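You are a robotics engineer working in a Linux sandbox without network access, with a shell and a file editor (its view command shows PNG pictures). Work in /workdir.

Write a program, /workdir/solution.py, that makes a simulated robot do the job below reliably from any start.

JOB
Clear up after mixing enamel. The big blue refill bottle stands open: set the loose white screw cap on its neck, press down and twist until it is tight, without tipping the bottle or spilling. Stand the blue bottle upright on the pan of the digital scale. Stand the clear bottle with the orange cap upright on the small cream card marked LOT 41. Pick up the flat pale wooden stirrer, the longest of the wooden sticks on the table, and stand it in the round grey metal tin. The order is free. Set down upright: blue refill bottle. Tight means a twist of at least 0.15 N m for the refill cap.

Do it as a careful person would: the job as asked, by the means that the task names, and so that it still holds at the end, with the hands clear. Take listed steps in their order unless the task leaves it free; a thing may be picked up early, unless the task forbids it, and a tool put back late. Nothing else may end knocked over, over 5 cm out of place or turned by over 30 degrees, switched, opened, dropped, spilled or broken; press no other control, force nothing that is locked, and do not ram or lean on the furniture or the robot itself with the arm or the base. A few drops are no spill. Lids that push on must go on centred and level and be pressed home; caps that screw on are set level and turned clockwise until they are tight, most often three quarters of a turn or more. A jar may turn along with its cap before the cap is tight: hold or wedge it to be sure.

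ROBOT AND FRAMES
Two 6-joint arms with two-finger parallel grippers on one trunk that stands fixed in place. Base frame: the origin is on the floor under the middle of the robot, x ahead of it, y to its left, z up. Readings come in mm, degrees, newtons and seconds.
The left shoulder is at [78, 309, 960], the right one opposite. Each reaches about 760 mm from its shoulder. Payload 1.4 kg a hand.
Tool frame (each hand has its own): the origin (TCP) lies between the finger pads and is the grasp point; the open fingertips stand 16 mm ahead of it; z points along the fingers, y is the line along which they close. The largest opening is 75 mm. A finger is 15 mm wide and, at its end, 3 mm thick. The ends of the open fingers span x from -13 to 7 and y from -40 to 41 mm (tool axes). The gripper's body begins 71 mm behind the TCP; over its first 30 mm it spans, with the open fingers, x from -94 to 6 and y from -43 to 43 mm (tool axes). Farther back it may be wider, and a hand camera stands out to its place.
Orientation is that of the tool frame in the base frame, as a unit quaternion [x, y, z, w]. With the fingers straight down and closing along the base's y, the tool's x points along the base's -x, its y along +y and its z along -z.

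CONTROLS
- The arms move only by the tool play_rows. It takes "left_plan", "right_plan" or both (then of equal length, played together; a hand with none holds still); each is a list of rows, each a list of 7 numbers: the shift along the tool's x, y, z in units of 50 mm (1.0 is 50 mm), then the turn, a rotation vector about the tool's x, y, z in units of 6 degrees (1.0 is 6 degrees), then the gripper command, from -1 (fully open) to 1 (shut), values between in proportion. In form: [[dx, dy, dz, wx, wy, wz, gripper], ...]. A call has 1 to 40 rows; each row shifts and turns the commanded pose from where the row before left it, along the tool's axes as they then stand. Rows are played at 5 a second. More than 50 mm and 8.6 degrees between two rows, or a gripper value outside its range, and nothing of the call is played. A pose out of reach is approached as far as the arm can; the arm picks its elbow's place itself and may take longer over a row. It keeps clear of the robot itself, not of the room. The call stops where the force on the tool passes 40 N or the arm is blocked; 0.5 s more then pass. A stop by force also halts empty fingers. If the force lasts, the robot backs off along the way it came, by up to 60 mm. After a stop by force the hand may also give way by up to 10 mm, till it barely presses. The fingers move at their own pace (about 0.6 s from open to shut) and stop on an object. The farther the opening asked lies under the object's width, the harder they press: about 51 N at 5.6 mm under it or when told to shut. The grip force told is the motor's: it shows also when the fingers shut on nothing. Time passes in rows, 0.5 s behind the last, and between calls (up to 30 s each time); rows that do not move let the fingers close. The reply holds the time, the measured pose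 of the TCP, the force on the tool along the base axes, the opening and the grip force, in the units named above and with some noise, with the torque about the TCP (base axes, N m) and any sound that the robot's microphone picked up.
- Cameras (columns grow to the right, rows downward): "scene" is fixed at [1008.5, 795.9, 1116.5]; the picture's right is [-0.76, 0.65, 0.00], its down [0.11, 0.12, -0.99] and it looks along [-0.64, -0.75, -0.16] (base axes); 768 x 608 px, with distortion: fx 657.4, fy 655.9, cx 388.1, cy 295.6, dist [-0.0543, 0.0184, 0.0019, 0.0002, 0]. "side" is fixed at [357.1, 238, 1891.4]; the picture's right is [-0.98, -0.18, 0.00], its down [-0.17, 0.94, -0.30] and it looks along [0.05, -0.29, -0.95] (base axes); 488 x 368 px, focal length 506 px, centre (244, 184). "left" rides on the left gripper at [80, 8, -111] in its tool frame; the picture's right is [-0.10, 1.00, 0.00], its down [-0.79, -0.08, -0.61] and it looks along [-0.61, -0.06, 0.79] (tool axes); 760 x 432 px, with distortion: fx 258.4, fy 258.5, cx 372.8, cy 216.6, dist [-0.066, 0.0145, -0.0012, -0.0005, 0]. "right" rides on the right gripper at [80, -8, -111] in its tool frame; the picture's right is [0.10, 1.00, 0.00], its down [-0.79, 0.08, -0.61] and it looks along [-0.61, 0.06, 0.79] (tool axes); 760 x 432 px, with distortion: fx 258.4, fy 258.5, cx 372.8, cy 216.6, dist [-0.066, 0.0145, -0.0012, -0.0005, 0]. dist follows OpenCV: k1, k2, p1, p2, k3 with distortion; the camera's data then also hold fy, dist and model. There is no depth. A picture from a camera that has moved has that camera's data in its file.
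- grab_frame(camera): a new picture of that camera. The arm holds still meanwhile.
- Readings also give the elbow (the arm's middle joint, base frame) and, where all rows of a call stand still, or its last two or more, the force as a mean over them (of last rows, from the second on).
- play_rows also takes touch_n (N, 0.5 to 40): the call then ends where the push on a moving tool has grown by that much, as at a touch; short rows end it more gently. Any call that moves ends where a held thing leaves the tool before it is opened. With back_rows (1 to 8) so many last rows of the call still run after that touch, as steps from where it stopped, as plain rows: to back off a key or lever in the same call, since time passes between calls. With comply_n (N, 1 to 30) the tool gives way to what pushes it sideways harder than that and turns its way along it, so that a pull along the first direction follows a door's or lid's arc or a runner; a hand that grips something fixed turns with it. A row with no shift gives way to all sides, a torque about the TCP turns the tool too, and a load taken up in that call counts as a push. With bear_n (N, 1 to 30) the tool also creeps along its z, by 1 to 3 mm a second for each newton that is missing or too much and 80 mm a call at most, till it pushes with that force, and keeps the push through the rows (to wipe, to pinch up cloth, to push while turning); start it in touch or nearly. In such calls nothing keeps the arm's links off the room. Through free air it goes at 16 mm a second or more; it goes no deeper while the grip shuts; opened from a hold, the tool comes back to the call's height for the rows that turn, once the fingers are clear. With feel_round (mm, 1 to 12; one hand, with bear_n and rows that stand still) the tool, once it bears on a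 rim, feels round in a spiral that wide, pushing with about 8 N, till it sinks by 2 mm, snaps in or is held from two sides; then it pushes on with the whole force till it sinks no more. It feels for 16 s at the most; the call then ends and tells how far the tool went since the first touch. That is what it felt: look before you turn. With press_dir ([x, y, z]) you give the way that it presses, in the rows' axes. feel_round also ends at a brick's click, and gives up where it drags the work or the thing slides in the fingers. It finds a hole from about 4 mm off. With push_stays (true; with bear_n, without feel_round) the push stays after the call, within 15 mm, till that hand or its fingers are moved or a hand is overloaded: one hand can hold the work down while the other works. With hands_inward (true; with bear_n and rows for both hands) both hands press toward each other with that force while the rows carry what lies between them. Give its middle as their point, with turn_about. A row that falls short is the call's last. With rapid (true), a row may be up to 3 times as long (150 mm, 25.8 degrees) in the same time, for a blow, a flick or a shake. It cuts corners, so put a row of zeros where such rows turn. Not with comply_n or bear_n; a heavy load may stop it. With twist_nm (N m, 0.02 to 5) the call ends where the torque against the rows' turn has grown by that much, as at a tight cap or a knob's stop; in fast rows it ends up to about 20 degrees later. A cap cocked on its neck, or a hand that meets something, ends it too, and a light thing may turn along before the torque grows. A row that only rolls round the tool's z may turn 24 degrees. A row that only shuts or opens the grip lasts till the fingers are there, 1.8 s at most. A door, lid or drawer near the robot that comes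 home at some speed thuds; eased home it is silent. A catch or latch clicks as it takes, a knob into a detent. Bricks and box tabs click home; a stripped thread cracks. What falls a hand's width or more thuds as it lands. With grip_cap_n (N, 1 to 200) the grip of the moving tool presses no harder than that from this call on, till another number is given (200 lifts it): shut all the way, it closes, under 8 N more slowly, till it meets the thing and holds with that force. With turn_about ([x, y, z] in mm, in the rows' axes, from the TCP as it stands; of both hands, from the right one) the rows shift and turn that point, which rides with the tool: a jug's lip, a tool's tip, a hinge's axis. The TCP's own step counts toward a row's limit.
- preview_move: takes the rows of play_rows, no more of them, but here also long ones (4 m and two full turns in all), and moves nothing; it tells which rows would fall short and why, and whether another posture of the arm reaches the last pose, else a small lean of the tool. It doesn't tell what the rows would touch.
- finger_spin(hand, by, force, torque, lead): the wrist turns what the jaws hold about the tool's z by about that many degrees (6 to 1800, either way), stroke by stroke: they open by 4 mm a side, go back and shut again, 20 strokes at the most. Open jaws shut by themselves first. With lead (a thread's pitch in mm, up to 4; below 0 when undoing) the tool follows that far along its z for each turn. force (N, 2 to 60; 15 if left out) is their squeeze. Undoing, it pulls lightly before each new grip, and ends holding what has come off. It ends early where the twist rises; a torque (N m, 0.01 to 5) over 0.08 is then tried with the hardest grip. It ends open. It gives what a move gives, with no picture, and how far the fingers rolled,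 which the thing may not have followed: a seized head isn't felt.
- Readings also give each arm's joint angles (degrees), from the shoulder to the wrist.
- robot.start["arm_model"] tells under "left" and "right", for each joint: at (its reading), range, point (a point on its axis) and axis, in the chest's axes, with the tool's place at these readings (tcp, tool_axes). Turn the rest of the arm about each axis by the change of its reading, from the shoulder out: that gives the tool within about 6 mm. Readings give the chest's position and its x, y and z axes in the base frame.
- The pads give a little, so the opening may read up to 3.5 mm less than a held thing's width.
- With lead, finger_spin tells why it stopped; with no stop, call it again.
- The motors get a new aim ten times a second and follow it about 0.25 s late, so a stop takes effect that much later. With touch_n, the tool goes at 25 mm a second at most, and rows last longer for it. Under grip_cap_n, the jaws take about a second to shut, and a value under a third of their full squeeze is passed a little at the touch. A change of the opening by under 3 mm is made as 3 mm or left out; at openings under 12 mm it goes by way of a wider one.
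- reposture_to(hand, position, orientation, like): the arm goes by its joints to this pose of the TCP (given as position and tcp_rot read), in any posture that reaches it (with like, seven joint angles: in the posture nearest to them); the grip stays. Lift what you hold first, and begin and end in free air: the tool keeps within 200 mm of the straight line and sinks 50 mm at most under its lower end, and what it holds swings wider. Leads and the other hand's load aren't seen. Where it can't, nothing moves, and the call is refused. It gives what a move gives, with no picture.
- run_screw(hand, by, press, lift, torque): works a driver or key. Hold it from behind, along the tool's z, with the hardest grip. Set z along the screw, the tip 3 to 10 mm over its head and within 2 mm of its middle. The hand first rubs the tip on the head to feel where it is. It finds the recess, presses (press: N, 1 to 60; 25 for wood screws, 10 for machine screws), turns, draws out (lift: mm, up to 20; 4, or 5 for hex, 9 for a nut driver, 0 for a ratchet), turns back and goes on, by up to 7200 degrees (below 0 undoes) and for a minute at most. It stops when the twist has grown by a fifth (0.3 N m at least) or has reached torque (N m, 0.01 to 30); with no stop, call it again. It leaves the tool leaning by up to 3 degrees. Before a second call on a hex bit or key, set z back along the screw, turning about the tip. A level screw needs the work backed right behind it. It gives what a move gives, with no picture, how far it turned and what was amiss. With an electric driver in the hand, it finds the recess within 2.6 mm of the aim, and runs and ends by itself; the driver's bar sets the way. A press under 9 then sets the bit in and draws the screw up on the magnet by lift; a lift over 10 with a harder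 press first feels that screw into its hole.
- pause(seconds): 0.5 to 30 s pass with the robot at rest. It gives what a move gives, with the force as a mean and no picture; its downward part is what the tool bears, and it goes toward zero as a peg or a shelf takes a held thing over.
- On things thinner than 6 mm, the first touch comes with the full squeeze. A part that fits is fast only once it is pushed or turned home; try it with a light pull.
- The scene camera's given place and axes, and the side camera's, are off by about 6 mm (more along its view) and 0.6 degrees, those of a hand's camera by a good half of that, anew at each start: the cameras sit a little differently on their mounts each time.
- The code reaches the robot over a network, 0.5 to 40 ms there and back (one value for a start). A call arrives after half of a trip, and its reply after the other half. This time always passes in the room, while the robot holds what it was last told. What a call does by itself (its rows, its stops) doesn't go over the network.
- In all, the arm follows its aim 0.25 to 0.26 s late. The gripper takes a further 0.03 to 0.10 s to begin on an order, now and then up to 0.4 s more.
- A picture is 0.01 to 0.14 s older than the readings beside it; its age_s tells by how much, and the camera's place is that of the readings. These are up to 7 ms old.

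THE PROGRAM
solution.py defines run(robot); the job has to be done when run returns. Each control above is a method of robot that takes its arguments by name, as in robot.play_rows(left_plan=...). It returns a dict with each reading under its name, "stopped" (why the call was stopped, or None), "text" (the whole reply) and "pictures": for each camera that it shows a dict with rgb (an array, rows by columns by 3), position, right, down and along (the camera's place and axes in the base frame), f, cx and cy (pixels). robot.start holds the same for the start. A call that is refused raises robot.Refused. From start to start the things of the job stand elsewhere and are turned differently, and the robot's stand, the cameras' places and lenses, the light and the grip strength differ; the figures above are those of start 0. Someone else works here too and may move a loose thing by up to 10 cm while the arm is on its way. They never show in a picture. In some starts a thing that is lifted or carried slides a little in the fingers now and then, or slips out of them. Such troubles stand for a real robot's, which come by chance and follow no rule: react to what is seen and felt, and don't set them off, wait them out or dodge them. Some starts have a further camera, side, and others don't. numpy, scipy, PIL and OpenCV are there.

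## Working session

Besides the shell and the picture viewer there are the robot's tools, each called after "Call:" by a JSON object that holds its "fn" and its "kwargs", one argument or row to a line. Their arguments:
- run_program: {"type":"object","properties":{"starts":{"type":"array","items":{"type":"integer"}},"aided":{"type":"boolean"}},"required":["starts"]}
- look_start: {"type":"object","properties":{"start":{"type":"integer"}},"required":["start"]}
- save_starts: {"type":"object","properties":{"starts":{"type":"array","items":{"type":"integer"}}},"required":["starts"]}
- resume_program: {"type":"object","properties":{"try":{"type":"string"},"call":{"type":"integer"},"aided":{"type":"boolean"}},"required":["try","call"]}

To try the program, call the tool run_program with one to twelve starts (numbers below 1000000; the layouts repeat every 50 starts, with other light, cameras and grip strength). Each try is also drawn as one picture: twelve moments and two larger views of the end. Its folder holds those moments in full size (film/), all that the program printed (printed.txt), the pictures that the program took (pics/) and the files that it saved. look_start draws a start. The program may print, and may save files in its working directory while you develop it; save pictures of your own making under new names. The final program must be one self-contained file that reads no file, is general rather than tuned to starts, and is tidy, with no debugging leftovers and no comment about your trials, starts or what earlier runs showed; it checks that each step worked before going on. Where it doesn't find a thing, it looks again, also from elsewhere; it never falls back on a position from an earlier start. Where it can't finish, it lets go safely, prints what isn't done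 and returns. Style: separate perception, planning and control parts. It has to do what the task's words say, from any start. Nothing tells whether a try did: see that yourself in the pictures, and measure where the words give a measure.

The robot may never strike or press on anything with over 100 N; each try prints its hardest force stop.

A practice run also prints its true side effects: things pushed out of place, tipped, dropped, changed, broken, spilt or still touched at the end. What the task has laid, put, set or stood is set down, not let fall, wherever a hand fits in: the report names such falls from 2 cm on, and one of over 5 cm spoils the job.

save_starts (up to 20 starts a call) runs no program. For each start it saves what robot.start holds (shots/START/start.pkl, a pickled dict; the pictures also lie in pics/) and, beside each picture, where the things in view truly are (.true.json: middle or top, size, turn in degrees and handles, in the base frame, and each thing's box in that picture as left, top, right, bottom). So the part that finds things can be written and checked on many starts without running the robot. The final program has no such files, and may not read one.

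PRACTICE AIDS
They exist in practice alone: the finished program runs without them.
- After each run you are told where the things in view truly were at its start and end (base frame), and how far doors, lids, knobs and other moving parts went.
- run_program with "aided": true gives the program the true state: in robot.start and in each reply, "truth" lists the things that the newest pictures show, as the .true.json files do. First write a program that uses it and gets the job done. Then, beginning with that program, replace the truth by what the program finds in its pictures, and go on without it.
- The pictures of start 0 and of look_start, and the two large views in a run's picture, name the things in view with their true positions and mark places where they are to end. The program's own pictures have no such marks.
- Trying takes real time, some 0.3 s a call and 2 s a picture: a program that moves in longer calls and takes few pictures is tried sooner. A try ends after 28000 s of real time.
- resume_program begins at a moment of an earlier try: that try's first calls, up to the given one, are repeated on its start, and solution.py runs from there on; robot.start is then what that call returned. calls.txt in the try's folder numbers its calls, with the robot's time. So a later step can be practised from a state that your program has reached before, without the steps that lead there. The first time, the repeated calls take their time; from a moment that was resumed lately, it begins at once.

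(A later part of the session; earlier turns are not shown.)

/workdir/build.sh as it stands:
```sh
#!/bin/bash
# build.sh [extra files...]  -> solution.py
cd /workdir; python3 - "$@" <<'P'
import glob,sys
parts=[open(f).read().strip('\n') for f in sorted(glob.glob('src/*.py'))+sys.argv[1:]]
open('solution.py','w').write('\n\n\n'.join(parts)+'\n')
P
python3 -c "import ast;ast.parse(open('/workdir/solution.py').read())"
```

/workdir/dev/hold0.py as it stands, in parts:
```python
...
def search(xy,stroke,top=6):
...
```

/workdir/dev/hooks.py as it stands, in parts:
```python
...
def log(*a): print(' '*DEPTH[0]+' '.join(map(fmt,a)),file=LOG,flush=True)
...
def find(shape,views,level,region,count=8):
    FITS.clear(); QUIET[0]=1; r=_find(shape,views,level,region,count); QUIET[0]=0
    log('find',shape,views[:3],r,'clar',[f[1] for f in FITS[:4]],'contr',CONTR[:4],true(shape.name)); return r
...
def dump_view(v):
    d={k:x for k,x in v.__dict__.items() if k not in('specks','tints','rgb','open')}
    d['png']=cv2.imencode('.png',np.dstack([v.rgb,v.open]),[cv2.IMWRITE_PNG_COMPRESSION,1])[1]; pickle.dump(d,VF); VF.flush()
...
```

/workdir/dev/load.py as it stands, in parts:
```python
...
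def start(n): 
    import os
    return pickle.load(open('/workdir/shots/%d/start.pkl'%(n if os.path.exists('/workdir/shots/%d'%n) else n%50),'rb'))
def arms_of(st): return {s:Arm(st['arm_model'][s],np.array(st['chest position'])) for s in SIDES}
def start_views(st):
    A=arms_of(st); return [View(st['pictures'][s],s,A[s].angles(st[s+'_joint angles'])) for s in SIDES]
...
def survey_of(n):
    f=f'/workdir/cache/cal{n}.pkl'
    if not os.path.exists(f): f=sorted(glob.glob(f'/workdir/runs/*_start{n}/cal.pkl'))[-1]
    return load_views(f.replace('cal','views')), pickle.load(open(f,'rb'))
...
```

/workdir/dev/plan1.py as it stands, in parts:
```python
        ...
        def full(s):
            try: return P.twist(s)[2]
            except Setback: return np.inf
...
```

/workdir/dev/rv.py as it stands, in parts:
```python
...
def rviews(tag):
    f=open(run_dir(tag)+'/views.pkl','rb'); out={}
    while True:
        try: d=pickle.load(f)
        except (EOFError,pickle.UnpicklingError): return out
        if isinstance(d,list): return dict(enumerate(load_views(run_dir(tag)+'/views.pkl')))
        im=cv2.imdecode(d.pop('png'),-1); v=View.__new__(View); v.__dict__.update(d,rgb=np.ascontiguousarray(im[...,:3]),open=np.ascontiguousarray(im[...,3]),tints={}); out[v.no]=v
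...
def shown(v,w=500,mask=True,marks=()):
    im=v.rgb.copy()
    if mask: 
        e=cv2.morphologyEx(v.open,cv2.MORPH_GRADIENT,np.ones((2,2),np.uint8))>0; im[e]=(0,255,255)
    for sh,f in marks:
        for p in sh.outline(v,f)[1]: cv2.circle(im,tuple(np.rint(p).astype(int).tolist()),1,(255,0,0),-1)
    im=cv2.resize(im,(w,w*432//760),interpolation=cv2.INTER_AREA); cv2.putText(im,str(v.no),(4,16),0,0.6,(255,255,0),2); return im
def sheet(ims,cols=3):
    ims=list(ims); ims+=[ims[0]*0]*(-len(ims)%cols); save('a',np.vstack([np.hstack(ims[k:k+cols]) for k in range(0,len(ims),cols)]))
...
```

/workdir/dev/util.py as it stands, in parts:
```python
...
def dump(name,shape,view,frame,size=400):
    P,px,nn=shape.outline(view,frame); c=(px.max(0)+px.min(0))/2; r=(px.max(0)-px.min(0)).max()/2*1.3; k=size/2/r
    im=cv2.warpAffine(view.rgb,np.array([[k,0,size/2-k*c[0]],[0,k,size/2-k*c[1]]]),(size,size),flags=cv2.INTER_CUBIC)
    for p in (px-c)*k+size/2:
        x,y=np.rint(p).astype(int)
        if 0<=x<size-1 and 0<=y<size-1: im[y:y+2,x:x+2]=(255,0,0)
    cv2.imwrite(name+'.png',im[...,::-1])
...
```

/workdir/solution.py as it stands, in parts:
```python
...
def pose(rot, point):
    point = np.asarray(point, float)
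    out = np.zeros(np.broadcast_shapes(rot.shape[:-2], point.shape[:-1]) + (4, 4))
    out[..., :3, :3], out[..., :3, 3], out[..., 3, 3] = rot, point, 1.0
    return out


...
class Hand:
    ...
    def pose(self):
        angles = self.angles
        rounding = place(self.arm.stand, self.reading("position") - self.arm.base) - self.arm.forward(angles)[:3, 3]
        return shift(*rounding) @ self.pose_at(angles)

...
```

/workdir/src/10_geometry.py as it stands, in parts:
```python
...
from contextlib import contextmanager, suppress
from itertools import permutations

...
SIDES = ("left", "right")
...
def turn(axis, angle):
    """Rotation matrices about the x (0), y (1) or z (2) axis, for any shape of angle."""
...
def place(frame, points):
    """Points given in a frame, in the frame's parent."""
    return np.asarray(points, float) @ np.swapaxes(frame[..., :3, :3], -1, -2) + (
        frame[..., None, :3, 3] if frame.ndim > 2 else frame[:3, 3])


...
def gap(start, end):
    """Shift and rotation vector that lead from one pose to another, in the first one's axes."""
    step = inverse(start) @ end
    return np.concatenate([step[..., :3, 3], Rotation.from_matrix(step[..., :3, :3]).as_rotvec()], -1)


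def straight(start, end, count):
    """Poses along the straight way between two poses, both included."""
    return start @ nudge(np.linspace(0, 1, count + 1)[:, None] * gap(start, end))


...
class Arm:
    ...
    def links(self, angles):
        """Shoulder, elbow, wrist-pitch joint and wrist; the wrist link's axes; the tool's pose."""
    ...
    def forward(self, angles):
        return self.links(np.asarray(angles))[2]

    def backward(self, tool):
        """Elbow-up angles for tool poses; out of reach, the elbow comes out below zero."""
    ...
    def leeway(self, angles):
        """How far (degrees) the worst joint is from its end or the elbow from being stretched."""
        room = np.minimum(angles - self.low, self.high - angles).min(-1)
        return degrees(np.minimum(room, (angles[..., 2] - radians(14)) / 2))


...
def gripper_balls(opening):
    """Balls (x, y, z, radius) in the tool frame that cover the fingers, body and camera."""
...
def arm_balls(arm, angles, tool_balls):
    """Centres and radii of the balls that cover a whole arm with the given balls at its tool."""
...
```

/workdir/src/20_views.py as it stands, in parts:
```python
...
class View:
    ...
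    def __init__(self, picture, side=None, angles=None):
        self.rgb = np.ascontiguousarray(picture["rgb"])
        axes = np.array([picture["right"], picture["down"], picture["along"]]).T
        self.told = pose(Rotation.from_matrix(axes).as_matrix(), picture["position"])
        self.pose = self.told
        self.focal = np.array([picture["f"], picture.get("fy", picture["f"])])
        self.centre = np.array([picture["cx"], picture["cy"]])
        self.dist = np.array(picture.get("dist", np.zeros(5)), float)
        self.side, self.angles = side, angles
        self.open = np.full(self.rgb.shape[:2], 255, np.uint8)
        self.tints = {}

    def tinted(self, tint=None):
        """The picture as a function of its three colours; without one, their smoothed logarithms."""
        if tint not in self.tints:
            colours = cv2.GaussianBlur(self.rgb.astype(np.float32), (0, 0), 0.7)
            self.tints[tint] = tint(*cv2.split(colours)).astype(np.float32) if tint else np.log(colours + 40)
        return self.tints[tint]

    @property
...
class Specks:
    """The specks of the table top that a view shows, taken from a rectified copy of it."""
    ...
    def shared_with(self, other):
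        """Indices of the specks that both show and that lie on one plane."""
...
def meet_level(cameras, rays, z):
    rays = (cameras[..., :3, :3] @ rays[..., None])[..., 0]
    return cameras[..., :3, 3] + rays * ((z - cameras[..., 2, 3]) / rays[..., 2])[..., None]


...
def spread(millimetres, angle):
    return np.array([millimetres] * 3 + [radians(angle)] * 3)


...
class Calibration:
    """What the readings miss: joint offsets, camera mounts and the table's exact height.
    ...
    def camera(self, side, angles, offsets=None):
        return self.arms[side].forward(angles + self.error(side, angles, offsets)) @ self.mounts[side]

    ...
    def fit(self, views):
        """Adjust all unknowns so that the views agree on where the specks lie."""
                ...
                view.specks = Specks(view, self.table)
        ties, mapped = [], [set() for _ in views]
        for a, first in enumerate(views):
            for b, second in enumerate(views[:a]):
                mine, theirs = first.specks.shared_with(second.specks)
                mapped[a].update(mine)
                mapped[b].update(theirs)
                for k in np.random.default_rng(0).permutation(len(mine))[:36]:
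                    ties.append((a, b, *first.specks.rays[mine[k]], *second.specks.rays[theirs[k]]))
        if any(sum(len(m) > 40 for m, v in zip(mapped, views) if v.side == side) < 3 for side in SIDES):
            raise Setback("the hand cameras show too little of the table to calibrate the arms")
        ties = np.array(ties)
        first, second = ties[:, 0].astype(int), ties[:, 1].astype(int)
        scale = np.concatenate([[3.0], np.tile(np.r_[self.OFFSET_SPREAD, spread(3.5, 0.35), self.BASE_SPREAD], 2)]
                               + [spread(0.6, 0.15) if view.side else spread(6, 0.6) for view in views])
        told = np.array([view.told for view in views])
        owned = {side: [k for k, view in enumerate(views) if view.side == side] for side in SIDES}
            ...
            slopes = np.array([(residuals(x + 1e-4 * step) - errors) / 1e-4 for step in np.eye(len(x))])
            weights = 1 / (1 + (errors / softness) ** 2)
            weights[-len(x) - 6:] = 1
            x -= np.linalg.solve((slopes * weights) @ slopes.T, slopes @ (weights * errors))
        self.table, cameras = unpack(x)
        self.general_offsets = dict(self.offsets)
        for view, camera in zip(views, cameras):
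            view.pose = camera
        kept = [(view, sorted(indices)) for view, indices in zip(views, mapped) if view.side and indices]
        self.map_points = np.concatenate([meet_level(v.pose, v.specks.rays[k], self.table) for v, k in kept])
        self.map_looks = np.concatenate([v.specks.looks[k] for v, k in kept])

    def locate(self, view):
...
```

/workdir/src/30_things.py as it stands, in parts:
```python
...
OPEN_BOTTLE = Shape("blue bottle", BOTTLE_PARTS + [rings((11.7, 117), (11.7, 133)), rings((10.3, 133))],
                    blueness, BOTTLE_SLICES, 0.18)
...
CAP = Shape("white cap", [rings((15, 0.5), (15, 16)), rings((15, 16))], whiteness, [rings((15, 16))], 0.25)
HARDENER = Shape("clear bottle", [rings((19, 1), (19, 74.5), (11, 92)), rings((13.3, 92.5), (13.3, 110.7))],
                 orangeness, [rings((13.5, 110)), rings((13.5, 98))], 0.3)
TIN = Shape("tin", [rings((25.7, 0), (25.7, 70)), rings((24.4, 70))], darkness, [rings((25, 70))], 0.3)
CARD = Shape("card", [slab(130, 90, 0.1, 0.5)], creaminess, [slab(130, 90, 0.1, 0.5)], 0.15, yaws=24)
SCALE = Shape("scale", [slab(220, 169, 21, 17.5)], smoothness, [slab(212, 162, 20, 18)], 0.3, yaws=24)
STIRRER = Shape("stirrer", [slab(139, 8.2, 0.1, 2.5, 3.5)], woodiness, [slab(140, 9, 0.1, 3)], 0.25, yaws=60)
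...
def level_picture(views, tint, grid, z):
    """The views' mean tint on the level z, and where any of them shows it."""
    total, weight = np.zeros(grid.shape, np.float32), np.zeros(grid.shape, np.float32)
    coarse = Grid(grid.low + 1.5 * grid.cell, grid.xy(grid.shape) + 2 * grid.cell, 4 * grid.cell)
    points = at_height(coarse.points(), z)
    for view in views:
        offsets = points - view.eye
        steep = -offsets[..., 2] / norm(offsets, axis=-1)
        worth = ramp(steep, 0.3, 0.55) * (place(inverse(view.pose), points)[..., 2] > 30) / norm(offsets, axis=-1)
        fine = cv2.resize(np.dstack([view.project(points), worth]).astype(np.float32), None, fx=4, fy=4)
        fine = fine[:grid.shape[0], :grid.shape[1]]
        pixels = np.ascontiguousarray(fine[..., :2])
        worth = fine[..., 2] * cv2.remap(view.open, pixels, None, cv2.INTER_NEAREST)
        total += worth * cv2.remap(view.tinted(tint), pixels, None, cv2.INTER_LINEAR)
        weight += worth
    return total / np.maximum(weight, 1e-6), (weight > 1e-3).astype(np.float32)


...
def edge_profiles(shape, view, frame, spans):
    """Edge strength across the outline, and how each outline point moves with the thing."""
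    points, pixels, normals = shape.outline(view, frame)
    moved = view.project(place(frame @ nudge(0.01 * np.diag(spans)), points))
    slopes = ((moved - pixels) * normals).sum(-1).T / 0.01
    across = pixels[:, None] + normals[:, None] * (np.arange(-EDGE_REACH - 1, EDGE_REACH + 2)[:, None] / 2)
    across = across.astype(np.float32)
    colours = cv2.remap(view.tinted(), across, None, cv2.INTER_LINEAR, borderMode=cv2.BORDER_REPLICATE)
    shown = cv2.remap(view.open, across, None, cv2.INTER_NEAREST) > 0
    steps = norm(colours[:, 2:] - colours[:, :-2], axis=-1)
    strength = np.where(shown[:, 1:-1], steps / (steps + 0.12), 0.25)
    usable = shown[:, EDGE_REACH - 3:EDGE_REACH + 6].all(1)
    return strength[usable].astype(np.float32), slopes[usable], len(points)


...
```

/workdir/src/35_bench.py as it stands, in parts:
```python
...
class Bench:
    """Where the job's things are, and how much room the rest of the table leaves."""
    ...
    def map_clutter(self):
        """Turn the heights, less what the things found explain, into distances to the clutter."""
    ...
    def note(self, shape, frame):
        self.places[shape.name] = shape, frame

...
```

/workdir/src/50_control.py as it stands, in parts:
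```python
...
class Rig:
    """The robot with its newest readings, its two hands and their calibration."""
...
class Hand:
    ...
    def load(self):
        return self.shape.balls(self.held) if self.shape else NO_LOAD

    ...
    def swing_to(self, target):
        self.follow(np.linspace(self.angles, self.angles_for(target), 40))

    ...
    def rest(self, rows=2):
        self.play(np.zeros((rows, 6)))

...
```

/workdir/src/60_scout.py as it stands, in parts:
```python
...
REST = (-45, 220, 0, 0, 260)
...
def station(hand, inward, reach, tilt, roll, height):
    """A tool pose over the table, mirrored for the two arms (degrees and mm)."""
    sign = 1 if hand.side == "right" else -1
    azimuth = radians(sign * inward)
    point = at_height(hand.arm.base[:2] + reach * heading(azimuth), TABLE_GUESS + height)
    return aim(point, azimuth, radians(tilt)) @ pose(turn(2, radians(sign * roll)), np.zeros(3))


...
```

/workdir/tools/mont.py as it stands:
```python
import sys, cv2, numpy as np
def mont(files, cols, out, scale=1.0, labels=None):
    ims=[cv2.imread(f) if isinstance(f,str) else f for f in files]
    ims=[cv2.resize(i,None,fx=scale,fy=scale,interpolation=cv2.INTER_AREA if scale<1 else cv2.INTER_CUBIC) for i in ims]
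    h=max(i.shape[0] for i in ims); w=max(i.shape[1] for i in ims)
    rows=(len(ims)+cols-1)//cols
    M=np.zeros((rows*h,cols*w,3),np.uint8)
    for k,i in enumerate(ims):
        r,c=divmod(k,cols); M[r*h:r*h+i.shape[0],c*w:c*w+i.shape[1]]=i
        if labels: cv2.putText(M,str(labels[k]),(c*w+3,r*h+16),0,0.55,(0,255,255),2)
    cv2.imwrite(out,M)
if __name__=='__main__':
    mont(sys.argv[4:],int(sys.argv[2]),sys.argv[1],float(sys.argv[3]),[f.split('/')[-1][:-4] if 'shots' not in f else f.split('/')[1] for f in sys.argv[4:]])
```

```bash
cd /workdir; cp -r src bak/src_021; cat > dev/prof.py <<'E'
import sys; sys.path.insert(0,'/workdir/dev')
from load import *
import resource, tracemalloc
def mb(t): print(t,resource.getrusage(0).ru_maxrss//1024,'MB cpu %.1f'%time.process_time(),'traced',[x>>20 for x in tracemalloc.get_traced_memory()]); tracemalloc.reset_peak()
n=14; tracemalloc.start(); mb('import')
st=start(n); A=arms_of(st); views,c=survey_of(n); views=views[:18]; mb('load')
cal=Calibration(A,start_views(st))
for v in views: v.pose=cal.camera(v.side,v.angles) if v.side else v.told
cal.fit(views); mb('fit')
b=Bench(views,cal.table,[A[s].base for s in SIDES]); mb('bench')
for sh in (OPEN_BOTTLE,CAP,HARDENER,TIN,CARD,SCALE,STIRRER):
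    b.note(sh,find(sh,views,b.level,b.top)); mb(sh.name)
b.map_clutter(); mb('clutter')
E
python3 dev/prof.py
```

```text
import 90 MB cpu 0.6 traced [0, 0]
load 122 MB cpu 0.6 traced [30, 30]
fit 429 MB cpu 13.5 traced [50, 194]
bench 429 MB cpu 15.6 traced [71, 185]
blue bottle 429 MB cpu 16.3 traced [109, 128]
white cap 429 MB cpu 18.1 traced [160, 167]
clear bottle 429 MB cpu 18.7 traced [187, 205]
tin 429 MB cpu 19.8 traced [207, 229]
card 429 MB cpu 21.7 traced [211, 225]
scale 436 MB cpu 22.8 traced [231, 260]
stirrer 486 MB cpu 25.9 traced [251, 310]
clutter 595 MB cpu 26.3 traced [262, 392]
```

```bash
cd /workdir; python3 - <<'E'
import re
p='src/20_views.py'; s=open(p).read()
s=s.replace('''        self.open = np.full(self.rgb.shape[:2], 255, np.uint8)
        self.tints = {}

    def tinted(self, tint=None):
        """The picture as a function of its three colours; without one, their smoothed logarithms."""
        if tint not in self.tints:
            colours = cv2.GaussianBlur(self.rgb.astype(np.float32), (0, 0), 0.7)
            self.tints[tint] = tint(*cv2.split(colours)).astype(np.float32) if tint else np.log(colours + 40)
        return self.tints[tint]
''','''        self.open = np.full(self.rgb.shape[:2], 255, np.uint8)

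    def tinted(self, tint):
        """The smoothed picture as a function of its three colours."""
        return tint(*cv2.split(cv2.GaussianBlur(self.rgb.astype(np.float32), (0, 0), 0.7))).astype(np.float32)

    @cached_property
    def log_colours(self):
        return self.tinted(lambda *colours: np.log(np.dstack(colours) + 40))
''')
s=s.replace('''        for view in views:
            if not hasattr(view, "specks"):
                view.specks = Specks(view, self.table)
        ties, mapped = [], [set() for _ in views]
        for a, first in enumerate(views):
            for b, second in enumerate(views[:a]):
                mine, theirs = first.specks.shared_with(second.specks)
''','''        specks = [Specks(view, self.table) for view in views]
        ties, mapped = [], [set() for _ in views]
        for a, first in enumerate(specks):
            for b, second in enumerate(specks[:a]):
                mine, theirs = first.shared_with(second)
''').replace("*first.specks.rays[mine[k]], *second.specks.rays[theirs[k]]","*first.rays[mine[k]], *second.rays[theirs[k]]")
s=s.replace('''        kept = [(view, sorted(indices)) for view, indices in zip(views, mapped) if view.side and indices]
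        self.map_points = np.concatenate([meet_level(v.pose, v.specks.rays[k], self.table) for v, k in kept])
        self.map_looks = np.concatenate([v.specks.looks[k] for v, k in kept])
''','''        kept = [(k, sorted(mapped[k])) for side in SIDES for k in owned[side] if mapped[k]]
        self.map_points = np.concatenate([meet_level(cameras[k], specks[k].rays[own], self.table) for k, own in kept])
        self.map_looks = np.concatenate([specks[k].looks[own] for k, own in kept])
''')
open(p,'w').write(s)
p='src/30_things.py'; s=open(p).read()
s=s.replace("view.tinted(), across","view.log_colours, across"); open(p,'w').write(s)
p='src/10_geometry.py'; s=open(p).read()
s=s.replace("from itertools import","from functools import cached_property\nfrom itertools import"); open(p,'w').write(s)
p='dev/hooks.py'; s=open(p).read()
s=s.replace("('specks','tints','rgb','open')","('log_colours','rgb','open')"); open(p,'w').write(s)
E
python3 dev/prof.py; awk '/> put_away blue/{f=1} f' runs/019_start26/log.txt | head -30 | cut -c1-200
```

```text
import 91 MB cpu 0.5 traced [0, 0]
load 122 MB cpu 0.5 traced [30, 30]
fit 414 MB cpu 13.6 traced [36, 194]
bench 414 MB cpu 15.6 traced [37, 151]
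blue bottle 414 MB cpu 16.4 traced [56, 74]
white cap 414 MB cpu 18.1 traced [86, 94]
clear bottle 414 MB cpu 18.8 traced [93, 114]
tin 414 MB cpu 19.8 traced [93, 114]
card 414 MB cpu 21.7 traced [97, 121]
scale 414 MB cpu 22.8 traced [97, 124]
stirrer 414 MB cpu 25.8 traced [97, 153]
clutter 492 MB cpu 26.2 traced [109, 238]
> put_away blue bottle #339 t506
 > inspect scale #339 t506
  > watch right [525.2 -18.9 768.7] #339 t506
   look right v63 
  < watch = (v63) 
  find scale (v63) None clar () contr () TRUE [512.0, -20.0, 778.0] tilt None yaw 90.0
  > watch left [525.2 -18.9 768.7] #342 t509
   look left v64 
  < watch = (v64) 
  find scale (v63 v64) None clar () contr () TRUE [512.0, -20.0, 778.0] tilt None yaw 90.0
  > watch right [525.2 -18.9 768.7] #345 t511
   look right v65 
  < watch = (v65) 
  find scale (v63 v64 v65) None clar () contr () TRUE [512.0, -20.0, 778.0] tilt None yaw 90.0
  > watch left [525.2 -18.9 768.7] #348 t514
   look left v66 
  < watch = (v66) 
  find scale (v63 v64 v65) None clar () contr () TRUE [512.0, -20.0, 778.0] tilt None yaw 90.0
  > withdraw right #351 t516
  > withdraw left #352 t517
  look right v69 
  look right v70 
  look right v71 
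  look right v72 
  look right v73 
  look right v74 
  look right v75 
  look right v76 
  look left v77 
  look left v78 
```

```bash
cd /workdir; cat > dev/t1.py <<'E'
import sys; sys.path.insert(0,'/workdir/dev')
from rv import *
V=rviews('019_start26')
ims=[]
for k in (63,64):
    v=V[k]; ims.append(shown(v,600)); t=v.tinted(smoothness); ims.append(cv2.resize(np.dstack([t*255]*3).astype(np.uint8),(600,341)))
sheet(ims,2)
E
python3 dev/t1.py
```

```text
(no output)
```

View /workdir/view/a.png

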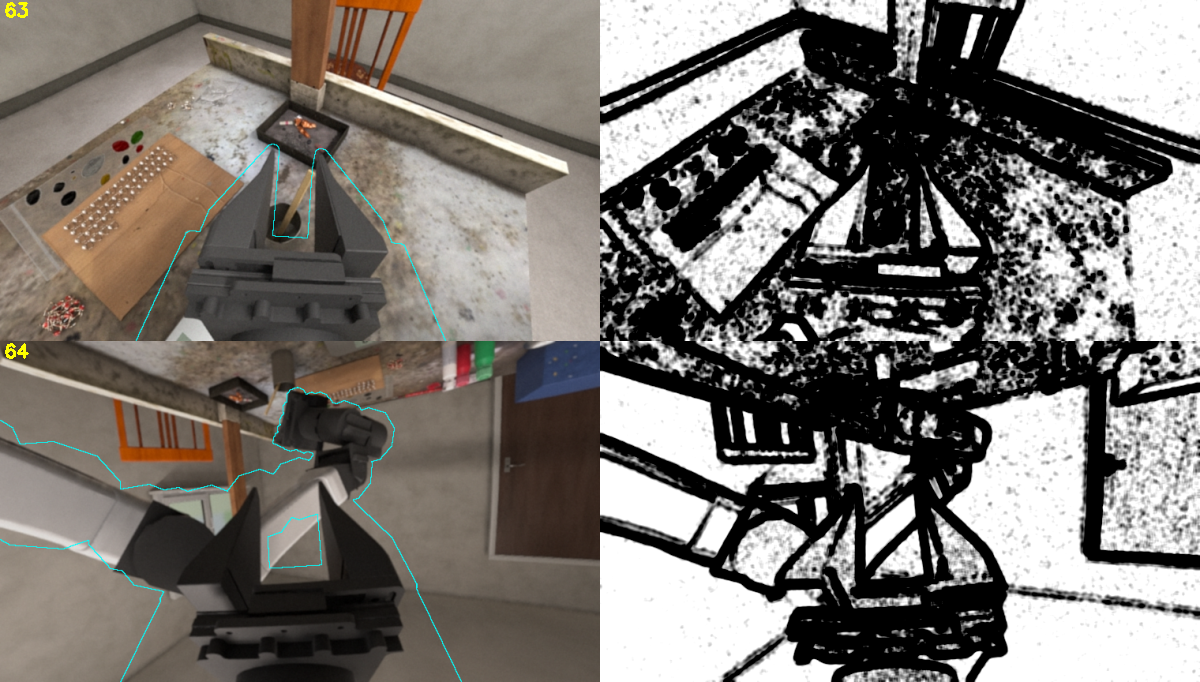

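```bash
cd /workdir; cat > dev/t1.py <<'E'
import sys; sys.path.insert(0,'/workdir/dev')
from rv import *
V=rviews('019_start26')
for k in range(59,68):
    v=V[k]; print(k,v.no,v.side,v.note['call'],v.eye,v.pose[:3,2].round(2),{s:h[0][:3,3] for s,h in v.note['hands'].items()})
E
python3 dev/t1.py; grep -n -B22 "> put_away blue" runs/019_start26/log.txt | cut -c1-180; grep -n "def viewpoints" -A22 runs/019_start26/solution.py
```

```text
59 59 None 327 [1033.5 -471.6 1272.1] [-0.7  0.5 -0.5] {'left': array([ 263.7,  -48.6, 1072. ]), 'right': array([ 571.4, -213.9,  974.3])}
60 60 None 328 [ 484.4 -104.1 1803.6] [-0.2  0.1 -1. ] {'left': array([ 263.7,  -48.6, 1072. ]), 'right': array([ 571.4, -213.9,  974.3])}
61 61 right 338 [ 532.7 -146.  1063.2] [ 0.3 -0.5 -0.8] {'left': array([ 264.2,  -48.9, 1072.6]), 'right': array([ 573. , -210.4,  945.9])}
62 62 left 339 [ 145.9   14.7 1060.6] [ 0.9 -0.5  0.1] {'left': array([ 264.4,  -48.7, 1072.2]), 'right': array([ 573. , -210.4,  945.9])}
63 63 right 342 [ 535.8 -144.6 1074.6] [ 0.3 -0.5 -0.8] {'left': array([ 264.4,  -48.8, 1072.3]), 'right': array([ 572.7, -210.2,  957. ])}
64 64 left 345 [ 146.    14.1 1060.6] [ 0.9 -0.5  0.1] {'left': array([ 264.5,  -49.2, 1071.9]), 'right': array([ 572.7, -210.2,  957.3])}
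65 65 right 348 [ 530.4 -152.9 1083.4] [ 0.3 -0.4 -0.9] {'left': array([ 264.5,  -49.3, 1072. ]), 'right': array([ 571.2, -210.5,  962.3])}
66 66 left 351 [ 146.2   14.3 1061. ] [ 0.9 -0.5  0.1] {'left': array([ 264.7,  -49.2, 1072.5]), 'right': array([ 571. , -210.9,  962.7])}
67 67 None 354 [1033.5 -471.6 1272.1] [-0.7  0.5 -0.5] {'left': array([ 264.8,  -49.1, 1072.6]), 'right': array([ 571. , -210.9,  962.9])}
322-    slide <462.2 -328.6 777.5|15.7 0.1 y-180> F[-1, 0, 4] M[0.01, 0.01, 0.0] w32.2/0 
323-   < lower <462.2 -328.8 776.4|15.7 0.1 y-180> = 0.45 <462.2 -328.6 777.5|15.7 0.1 y-180> F[-1, 0, 4] M[0.01, 0.01, 0.0] w32.2/0
324-   < shut 30 8 = None <462.5 -328.2 777.4|15.8 0.0 y-180> F[1, 1, 3] M[0.09, 0.09, 0.0] w7.8/36
325-   slide <454.9 -328.6 790.5|14.1 0.2 y-180> F[0, 0, -2] M[0.02, -0.04, -0.06] w7.8/37 
326-  < pick = (right <463.0 -328.9 777.2|16.0 0.1 y-180> None 0.98) 
327-  > withdraw left #318 t480
328-  < move_to <571.0 -213.5 978.0|30.1 -53.2 y-77> 2.50 = None <570.8 -213.6 976.1|30.0 -53.3 y-76> F[-1, -2, 0] M[0.06, -0.02, -0.01] w7.8/36
329-  > watch left [ 590.7 -209.8  869.9] 45.00 -2.62 #322 t492
330-   look left v57  TRUE [586.0, -223.0, 919.0] tilt 173 yaw -150.0
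331-  < watch = (v57) 
332-  look right v58  TRUE [586.0, -223.0, 919.0] tilt 173 yaw -150.0
333-  fit stirrer (v57 v58) <583.3 -223.5 919.2|-30.1 59.7 y61> -> <582.4 -223.1 919.5|-30.2 59.3 y71> 0.35 0.48 TRUE [586.0, -223.0, 919.0] tilt 173 yaw -150.0
334-  > inspect tin (v57 v58 v59 v60) #328 t498
335-   find tin (v57 v58 v59) <591.0 -209.5 759.9|0.0 0.0 y0> clar (0.50) contr (1.07) TRUE [594.0, -211.0, 795.0] tilt 0 yaw 145.0
336-  < inspect = <591.0 -209.5 759.9|0.0 0.0 y0> 
337-  < move_to <576.2 -204.5 893.7|30.1 -53.2 y-77> = None <573.6 -210.4 946.7|30.0 -53.3 y-77> F[1, 0, 1] M[0.04, 0.08, 0.0] w7.8/36
338-  > let_go right #335 t505
339-   < open_to 32 = None <573.2 -210.9 946.4|29.8 -53.4 y-76> F[-4, -5, 2] M[0.02, 0.01, 0.02] w31.8/0
340-   slide <573.2 -210.9 946.4|29.8 -53.4 y-76> F[-3, -5, 0] M[0.02, -0.01, -0.05] w31.8/0 
341-  look right v61 
342-  look left v62 
343-  in_tin (v61 v62) 0.85 (1.01 0.80) TRUE [591.0, -227.0, 824.0] tilt 148 yaw 171.0
344:> put_away blue bottle #339 t506
1231:    def viewpoints(self, hand, point, tilt=15.0, toward=None):
1232-        """Tool poses from which a hand's camera sees a point, the best first."""
1233-        swing, tilts, distance = combinations(radians(np.arange(-60, 61, 20)), radians(np.arange(0, 61, 12)),
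1234-                                              [110, 160, 220, 300, 400])
1235-        azimuths = bearing(point[:2] - hand.arm.base[:2]) + swing
1236-        poses = aim(point, azimuths, tilts) @ pose(np.eye(3), -np.outer(distance, UP))
1237-        other = self.other(hand)
1238-        theirs, sizes = other.balls(other.angles)
1239-        costs = self.cost(hand, poses, hand.opening, wanted=60.0, low=False, beside=(theirs, sizes))
1240-        costs += distance / 60 + (swing / radians(50)) ** 2 + ((degrees(tilts) - tilt) / 20) ** 2
1241-        costs += 20 * ramp(poses[:, 2, 3] - self.bench.level, 160, 100)
1242-        eyes = place(poses, [[80, 0, -111]])
1243-        sights = point + (eyes - point) * np.linspace(0.2, 1, 9)[:, None]
1244-        hidden = (cdist(sights.reshape(-1, 3), theirs) - sizes).min(1).reshape(len(poses), -1).min(1)
1245-        costs += 8 * ramp(np.minimum(hidden, self.bench.room(sights).min(1)), 20, 0)
1246-        if toward is not None:
1247-            costs += 6 * np.sin(azimuths - toward) ** 2
1248-        return poses[np.argsort(costs)[:np.isfinite(costs).sum()]]
1249-
1250-
1251-# ======================================================================================
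1252-# Control: one hand, moved in true poses
1253-# ======================================================================================
```

```bash
cd /workdir; sed -n 320,356p runs/019_start26/calls.txt; cat > solution.py <<'E'
def run(robot):
    for k,v in robot.start.items():
        if k not in ('pictures','arm_model','truth','text'): print(k,v)
    rows=[[0.1,0.0,0.2,0,0,0,1.0]]*3
    r=robot.preview_move(right_plan=rows); print(r['text'])
    r=robot.play_rows(right_plan=rows); print(r['text'])
    r=robot.play_rows(left_plan=[[0.0,0.0,-0.4,0,0,0,-1.0]]*3); print(r['text'])
    robot.grab_frame(camera='scene'); robot.grab_frame(camera='side')
E
```

```text
320 489.8 s play_rows
321 491.2 s play_rows
322 491.9 s play_rows
323 497.0 s play_rows
324 497.9 s play_rows
325 498.0 s grab_frame
326 498.2 s grab_frame
327 498.6 s grab_frame
328 498.6 s grab_frame
329 499.8 s play_rows
330 500.5 s play_rows
331 501.3 s play_rows
332 502.2 s play_rows
333 502.9 s play_rows
334 503.8 s play_rows
335 504.6 s play_rows
336 505.5 s play_rows
337 506.2 s play_rows
338 506.2 s grab_frame
339 506.6 s grab_frame
340 507.9 s play_rows
341 508.9 s play_rows
342 508.9 s grab_frame
343 510.1 s play_rows
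344 511.1 s play_rows
345 511.1 s grab_frame
346 512.5 s play_rows
347 513.5 s play_rows
348 513.5 s grab_frame
349 514.7 s play_rows
350 515.6 s play_rows
351 515.6 s grab_frame
352 516.6 s play_rows
353 517.4 s play_rows
354 517.4 s grab_frame
355 517.5 s grab_frame
356 523.6 s play_rows
```

Call:
{"fn": "resume_program", "kwargs": {
  "try": "019_start26",
  "call": 329
}}

```text
start 26: the program ran to its end; ended at 502 s after 5 calls; force stops 0; side effects: stirrer is still touched; picture: runs/021_start26/film.png
truly, at the start (base frame, mm): blue refill bottle middle [293.0, 70.0, 826.0], turned 124.0 degrees; digital scale pan top [512.0, -20.0, 778.0], turned 90.0 degrees; hardener bottle middle [360.0, -289.0, 814.0], turned 171.0 degrees; lot card middle [332.0, -102.0, 760.0], turned -158.0 degrees; wooden stirrer middle [520.0, -330.0, 762.0], turned 90.0 degrees; stick tin middle [594.0, -211.0, 795.0], turned 145.0 degrees; bottle cap middle [360.0, -289.0, 864.0], turned 171.0 degrees; refill cap middle [490.0, 190.0, 768.0], turned 90.0 degrees; digital scale middle [530.0, -20.0, 769.0], turned 90.0 degrees; digital scale tare button middle [616.0, 35.0, 779.0], slid to -0.0 (shut 0.0, open 2.0)
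truly, at the end (base frame, mm): blue refill bottle middle [384.0, 133.0, 826.0], turned 141.0 degrees; digital scale pan top [512.0, -20.0, 778.0], turned 90.0 degrees; hardener bottle middle [331.0, -101.0, 815.0], turned -154.0 degrees; lot card middle [332.0, -102.0, 760.0], turned -158.0 degrees; wooden stirrer middle [604.0, -242.0, 895.0], turned -149.0 degrees; stick tin middle [594.0, -222.0, 795.0], turned 161.0 degrees; cigarette butt middle [625.0, -390.0, 767.0], turned -20.0 degrees; lump of char middle [652.0, -395.0, 767.0], turned 90.0 degrees; black ashtray middle [671.0, -403.0, 774.0], turned 89.0 degrees; bottle cap middle [331.0, -101.0, 865.0], turned -154.0 degrees; twisted foil scrap middle [674.0, -412.0, 768.0], turned 90.0 degrees; twisted foil scrap middle [676.0, -433.0, 769.0], turned 90.0 degrees; cigarette butt middle [718.0, -414.0, 767.0], turned 36.0 degrees; digital scale middle [530.0, -20.0, 769.0], turned 90.0 degrees; twisted foil scrap middle [703.0, -434.0, 768.0], turned 90.0 degrees; cardboard sheet middle [808.0, -133.0, 762.0], turned 90.0 degrees
truly, parts that move: digital scale tare button slides from 0 (shut) to 2 (open) mm: -0 at the start, -0 to -0 on the way, -0 at the end; spray button slides from 0 (shut) to 5 (open) mm: -0 at the start, -0 to -0 on the way, -0 at the end
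stopped None
time 499.8
left_position [269.4, -50.6, 1074.8]
left_tcp_rot [0.174, 0.85, -0.111, 0.484]
left_wrist_force [-2.0, 3.7, -1.7]
left_ft_torque [0.01, 0.06, 0.02]
left_gripper_width 43.7
left_grip_force 0.0
left_joint angles [71.6, -2.5, 0.0, 101.4, 32.0, 129.1, 29.9]
left_elbow [63.0, 292.0, 1224.1]
right_position [575.4, -199.6, 964.7]
right_tcp_rot [0.685, -0.416, 0.535, 0.265]
right_wrist_force [-1.1, -2.9, 1.8]
right_ft_torque [0.0, 0.1, 0.02]
right_gripper_width 7.8
right_grip_force 36.6
right_joint angles [30.1, 56.3, 0.0, 61.8, 54.6, 163.3, -92.6]
right_elbow [266.9, -180.0, 1106.1]
right hand out of reach, approached as far as the arm can row 3 (row 3: the arm would meet the other arm; short by 4.0 mm and 0.0 degrees)
right joints allow a turn about the tool's z of [0.0, 0.0]
chest position [-0.1, 0.0, 960.0]
chest axes [[1.0, 0.0, 0.0], [0.0, 1.0, 0.0], [0.0, 0.0, 1.0]]
every row is in reach
time: 501.0
left_position: [269.4, -50.7, 1074.8]
left_tcp_rot: [0.175, 0.85, -0.111, 0.484]
left_wrist_force: [-0.2, 3.4, -2.3]
left_ft_torque: [0.05, 0.01, 0.02]
left_gripper_width: 43.7
left_grip_force: 0.1
left_joint angles: [71.6, -2.5, 0.0, 101.4, 32.0, 129.1, 29.9]
left_elbow: [63.0, 292.0, 1224.1]
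right_position: [591.6, -224.3, 959.4]
right_tcp_rot: [0.686, -0.41, 0.537, 0.272]
right_wrist_force: [4.7, 5.8, 0.3]
right_ft_torque: [-0.02, 0.04, -0.04]
right_gripper_width: 7.8
right_grip_force: 36.5
right_joint angles: [26.7, 53.8, 0.0, 69.0, 38.5, 163.1, -105.4]
right_elbow: [268.0, -194.9, 1115.9]
right joints allow a turn about the tool's z of: [230.0, -10.0]
chest position: [-0.1, 0.0, 960.0]
chest axes: [[1.0, 0.0, 0.0], [0.0, 1.0, 0.0], [0.0, 0.0, 1.0]]
time: 502.1
left_position: [224.5, -33.8, 1099.7]
left_tcp_rot: [0.179, 0.85, -0.11, 0.484]
left_wrist_force: [1.0, -0.5, -3.0]
left_ft_torque: [-0.06, 0.02, -0.06]
left_gripper_width: 74.7
left_grip_force: 0.0
left_joint angles: [79.0, -6.6, 0.0, 98.4, 43.6, 134.5, 36.2]
left_elbow: [57.9, 310.2, 1222.0]
right_position: [591.5, -224.4, 959.3]
right_tcp_rot: [0.686, -0.41, 0.537, 0.272]
right_wrist_force: [4.5, 5.3, -1.1]
right_ft_torque: [-0.03, 0.02, -0.01]
right_gripper_width: 7.8
right_grip_force: 36.6
right_joint angles: [26.7, 53.9, 0.0, 69.0, 38.5, 163.1, -105.4]
right_elbow: [268.0, -194.9, 1115.9]
left joints allow a turn about the tool's z of: [160.0, -80.0]
chest position: [-0.1, 0.0, 960.0]
chest axes: [[1.0, 0.0, 0.0], [0.0, 1.0, 0.0], [0.0, 0.0, 1.0]]
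```

```bash
cd /workdir; ls runs/021_start26/pics | tail; python3 tools/mont.py view/a.png 2 1 $(ls runs/021_start26/pics/*scene.png | tail -1) $(ls runs/021_start26/pics/*side.png | tail -1); ls runs/019_start26/pics | tail -60 | head -30
```

```text
373_scene.json
373_scene.png
374_side.json
374_side.png
377_right.json
377_right.png
378_left.json
378_left.png
381_right.json
381_right.png
384_left.json
384_left.png
387_right.json
387_right.png
390_left.json
390_left.png
393_scene.json
393_scene.png
394_side.json
394_side.png
397_right.json
397_right.png
400_right.json
400_right.png
403_right.json
403_right.png
406_right.json
406_right.png
409_right.json
409_right.png
412_right.json
412_right.png
416_right.json
416_right.png
```

View /workdir/view/a.png

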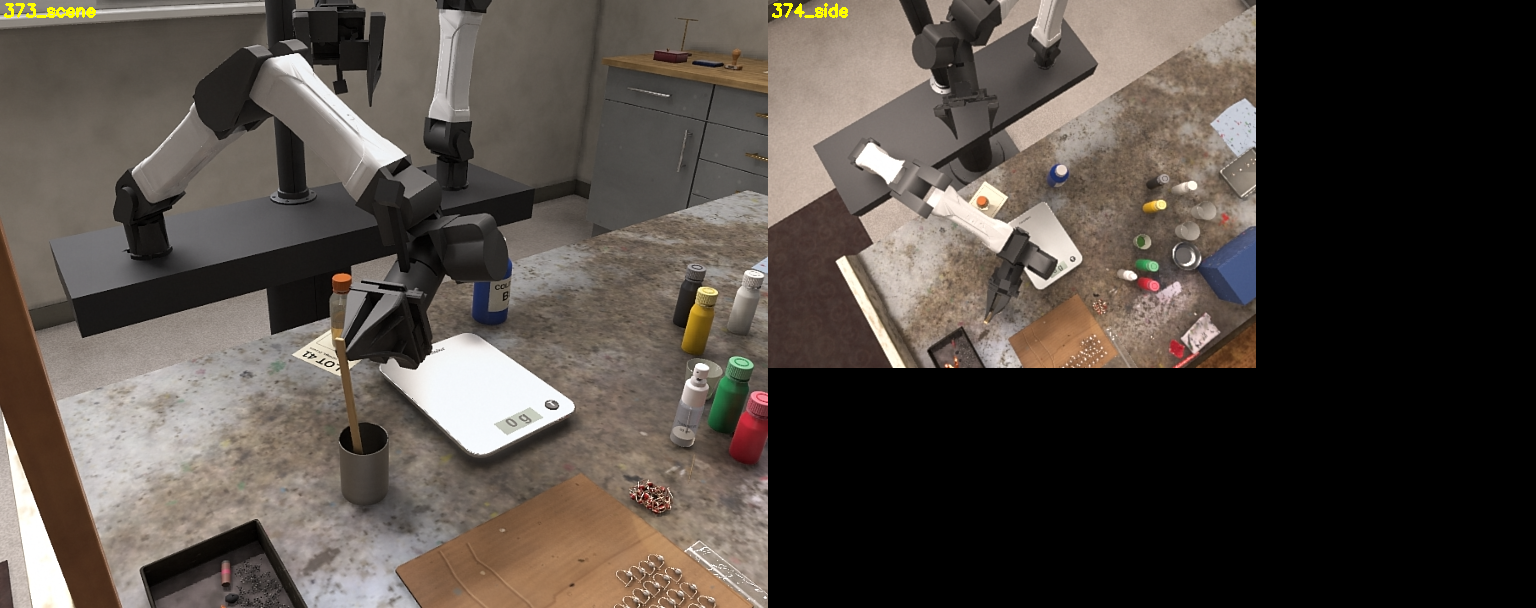

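```bash
cd /workdir; cat > dev/f2.py <<'E'
import pickle,re
def run(robot):
    rig=Rig(robot); L,R=rig.hands['left'],rig.hands['right']; out=[]; rng=np.random.default_rng(0)
    for h in (L,R): h.swing_to(station(h,*REST))
    for rs in [(25,420,20,0,260),(5,500,50,60,260),(45,330,0,-40,260)]:
        L.swing_to(station(L,*REST)); R.swing_to(station(R,*rs))
        for ls in [(0,250,0,0,300),(10,330,55,0,330),(0,450,30,50,260)]:
            L.swing_to(station(L,*ls)); L.rest()
            joints,link,tool=R.arm.links(R.angles)
            pts=[joints[0]*.5+joints[1]*.5,joints[1],joints[1]*.5+joints[2]*.5,joints[2],joints[3],place(tool,[0,0,-80]),tool[:3,3]]
            for p in pts:
              for rep in range(2):
                end=pose(turn(2,radians(rng.uniform(-70,-10)))@L.pose[:3,:3],p+rng.normal(0,25,3))
                ang=L.arm.backward(straight(L.arm.forward(L.angles),end,40)); ok=np.cumprod(L.arm.leeway(ang)>1).sum()
                if ok<5: continue
                P=L.arm.forward(ang[:ok]); rows=[[*map(float,s/spread(50,6)),-1.] for s in gap(P[:-1],P[1:])]
                t=robot.preview_move(left_plan=rows)['text']
                out.append((R.angles,ang[:ok],t))
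    pickle.dump(out,open('prev.pkl','wb')); print(out[3][2][:600])
E
./build.sh dev/f2.py
```

```text
(no output)
```

Call:
{"fn": "run_program", "kwargs": {
  "starts": [5]
}}

```text
start 5: the program ran to its end; ended at 58 s after 110 calls; force stops 0; side effects: none; picture: runs/022_start5/film.png
truly, at the start (base frame, mm): blue refill bottle middle [389.0, 115.0, 826.0], turned -7.0 degrees; digital scale pan top [512.0, -20.0, 778.0], turned 90.0 degrees; hardener bottle middle [320.0, -344.0, 814.0], turned 28.0 degrees; lot card middle [403.0, -207.0, 760.0], turned -13.0 degrees; wooden stirrer middle [520.0, -330.0, 762.0], turned 90.0 degrees; stick tin middle [539.0, -212.0, 795.0], turned 121.0 degrees; bottle cap middle [320.0, -344.0, 864.0], turned 28.0 degrees; bottle cap middle [565.0, 380.0, 852.0], turned 90.0 degrees; refill cap middle [490.0, 190.0, 768.0], turned 90.0 degrees; black enamel bottle middle [565.0, 380.0, 808.0], turned 90.0 degrees; bottle cap middle [620.0, 325.0, 852.0], turned 90.0 degrees; yellow enamel bottle middle [620.0, 325.0, 808.0], turned 90.0 degrees; bottle cap middle [625.0, 435.0, 852.0], turned 90.0 degrees; digital scale middle [530.0, -20.0, 769.0], turned 90.0 degrees; white enamel bottle middle [625.0, 435.0, 808.0], turned 90.0 degrees; cigarette butt middle [625.0, -390.0, 767.0], turned -20.0 degrees
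truly, at the end (base frame, mm): blue refill bottle middle [389.0, 115.0, 826.0], turned -7.0 degrees; digital scale pan top [512.0, -20.0, 778.0], turned 90.0 degrees; hardener bottle middle [320.0, -344.0, 814.0], turned 28.0 degrees; lot card middle [403.0, -207.0, 760.0], turned -13.0 degrees; wooden stirrer middle [520.0, -330.0, 762.0], turned 90.0 degrees; stick tin middle [539.0, -212.0, 795.0], turned 121.0 degrees; bottle cap middle [565.0, 380.0, 852.0], turned 90.0 degrees; bottle cap middle [620.0, 325.0, 852.0], turned 90.0 degrees; black enamel bottle middle [565.0, 380.0, 808.0], turned 90.0 degrees; yellow enamel bottle middle [620.0, 325.0, 808.0], turned 90.0 degrees; bottle cap middle [625.0, 435.0, 852.0], turned 90.0 degrees; refill cap middle [490.0, 190.0, 768.0], turned 90.0 degrees; white enamel bottle middle [625.0, 435.0, 808.0], turned 90.0 degrees; used mixing cup middle [687.0, 239.0, 780.0], turned 90.0 degrees; bottle cap middle [746.0, 202.0, 848.0], turned 90.0 degrees; bottle cap middle [320.0, -344.0, 864.0], turned 28.0 degrees
truly, parts that move: digital scale tare button slides from 0 (shut) to 2 (open) mm: -0 at the start, -0 to -0 on the way, -0 at the end; spray button slides from 0 (shut) to 5 (open) mm: -0 at the start, -0 to -0 on the way, -0 at the end
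left hand would fall short: row 32 (row 32: the arm would meet the other arm; short by 14.0 mm and 1.0 degrees; no clear posture reaches the last pose from here; it does with the tool turned by [-6.0, 6.0, -12.0] degrees about the base axes)
```

```bash
cd /workdir; cat > dev/t2.py <<'E'
import sys; sys.path.insert(0,'/workdir/dev')
from load import *
import re
A=arms_of(start(5)); out=pickle.load(open('runs/022_start5/prev.pkl','rb'))
tb=gripper_balls(75); nt=len(tb)
names=['finger' if b[2]>-70 else 'cam' if b[0]>=0 and b[2]<-120 else 'rail' if b[2]==-74 else 'body' for b in tb]+['motor','elbow','wp']+['fore']*4+['upper']*4
for ra,la,t in out:
    m=re.search(r'row (\d+) \(row \d+: ([^;]*);',t)
    k=int(m.group(1))-1 if m else len(la)-1
    if m and 'other' not in m.group(2): continue
    c2,r2=arm_balls(A['right'],ra,tb); c1,r1=arm_balls(A['left'],la[k],tb); d=cdist(c1,c2)-r1[:,None]-r2
    i,j=np.unravel_index(d.argmin(),d.shape)
    c0,_=arm_balls(A['left'],la[max(k-1,0)],tb); d0=(cdist(c0,c2)-r1[:,None]-r2).min()
    print('%-5s k%d clear %.0f (before %.0f) %s-%s'%(bool(m),k,d.min(),d0,names[i],names[j]),end=' | ')
E
python3 dev/t2.py | tr '|' '\n' | sort -k7 | awk '{print $1,$4,$6,$7}' | paste - - - - | column -t
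```

```text
bash: column: command not found
```

```bash
cd /workdir; python3 dev/t2.py | tr '|' '\n' | sort -k7 | awk '{print $1,$4,$6,$7}' | paste - - - - 
```

```text
   	False -51 -49) body-body	False -53 -59) body-body	False -31 -28) body-fore
False -44 -50) body-fore	False -74 -64) body-wp	False 140 151) cam-cam	False 139 150) cam-cam
False 101 114) cam-cam	False 36 38) cam-motor	False 10 6) cam-motor	False -34 -30) finger-body
False -36 -26) finger-body	False 170 186) finger-cam	False 159 174) finger-cam	False 141 154) finger-cam
False 147 162) finger-cam	False 161 170) finger-cam	False 154 168) finger-cam	False 150 163) finger-cam
False 87 95) finger-cam	False 128 129) finger-cam	False 38 45) finger-cam	False 68 77) finger-cam
False 94 98) finger-cam	False 19 31) finger-cam	False 19 30) finger-cam	False -15 -10) finger-cam
False 10 19) finger-cam	False 88 103) finger-elbow	False -49 -46) finger-elbow	False -50 -50) finger-elbow
True 23 34) finger-elbow	False 128 140) finger-finger	False 126 137) finger-finger	False 74 82) finger-finger
False 93 104) finger-finger	False 64 76) finger-finger	False 64 68) finger-finger	False 63 62) finger-finger
False 50 47) finger-finger	False 148 161) finger-fore	False 44 49) finger-fore	False -29 -34) finger-fore
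False 74 88) finger-fore	False 77 89) finger-fore	False -43 -37) finger-fore	False -39 -31) finger-fore
False -3 3) finger-fore	True 37 47) finger-fore	True 2 3) finger-fore	False 27 34) finger-motor
False -24 -22) finger-motor	True -25 -22) finger-rail	True -23 -21) finger-rail	False -14 -2) finger-upper
False -31 -29) finger-upper	True 1 4) finger-upper	False 56 64) finger-wp	False -28 -24) finger-wp
False 114 119) finger-wp	False 12 17) finger-wp	False 5 13) finger-wp	False -26 -21) finger-wp
False -49 -48) finger-wp	False -62 -54) motor-body	False 33 49) motor-elbow	False -16 -6) motor-elbow
True 50 67) motor-elbow	False -47 -50) motor-fore	False -61 -51) motor-fore	True 30 38) motor-fore
False -34 -30) motor-motor	False -47 -39) motor-wp	False -62 -53) motor-wp	False -68 -64) motor-wp
False -45 -46) rail-body	False -19 -16) rail-motor	False -54 -47) rail-upper	False -44 -37) rail-wp
False -41 -30) rail-wp	False -28 -32) rail-wp	False -44 -40) rail-wp	False -44 -43) wp-fore
False -54 -51) wp-fore			
```

```bash
cd /workdir; python3 - <<'E'
import pickle,re,collections
out=pickle.load(open('runs/022_start5/prev.pkl','rb'))
c=collections.Counter(re.sub(r'[-\d.]+','N',t)[:230] for _,_,t in out)
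for k,v in c.most_common(12): print(v,k)
print([t for _,_,t in out if 'rows' in t][:3])
E
```

```text
41 every row is in reach
8 left hand would fall short: row N (row N: the arm would meet the other arm; short by N mm and N degrees; no clear posture reaches the last pose from here; it does with the tool turned by [N, N, N] degrees about the base axes)
4 left hand would fall short: row N, N, N, N, N, N, N, N, N, N (row N: the arm would meet the other arm; short by N mm and N degrees; no clear posture reaches the last pose from here)
3 left hand would fall short: row N, N, N, N, N (row N: the arm would meet the other arm; short by N mm and N degrees; no clear posture reaches the last pose from here; it does with the tool turned by [N, N, N] degrees about the bas
3 left hand would fall short: row N, N, N, N, N, N, N, N, N, N, N, N, N, N, N (row N: the arm would meet the other arm; short by N mm and N degrees; no clear posture reaches the last pose from here)
2 left hand would fall short: row N, N, N, N, N, N, N, N, N, N, N (row N: the arm would meet the other arm; short by N mm and N degrees; no clear posture reaches the last pose from here)
2 left hand would fall short: row N, N, N (row N: the arm would meet the other arm; short by N mm and N degrees; no clear posture reaches the last pose from here; it does with the tool turned by [N, N, N] degrees about the base axes
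2 left hand would fall short: row N, N (row N: the arm would meet the other arm; short by N mm and N degrees; no clear posture reaches the last pose from here; it does with the tool turned by [N, N, N] degrees about the base axes)
2 left hand would fall short: row N, N, N, N, N, N, N, N, N (row N: the arm would meet the other arm; short by N mm and N degrees; no clear posture reaches the last pose from here)
2 left hand would fall short: row N, N, N, N, N, N, N, N, N, N, N, N, N, N, N, N (row N: the arm would meet the other arm; short by N mm and N degrees; no clear posture reaches the last pose from here; it does with the tool turned b
1 left hand would fall short: row N, N, N, N, N, N (row N: the arm would meet the other arm; short by N mm and N degrees; no clear posture reaches the last pose from here; it does with the tool turned by [N, N, N] degrees about the 
1 left hand would fall short: row N, N, N, N, N, N, N, N, N, N (row N: the arm would meet the other arm; short by N mm and N degrees; no clear posture reaches the last pose from here; it does with the tool turned by [N, N, N] degree
[]
```

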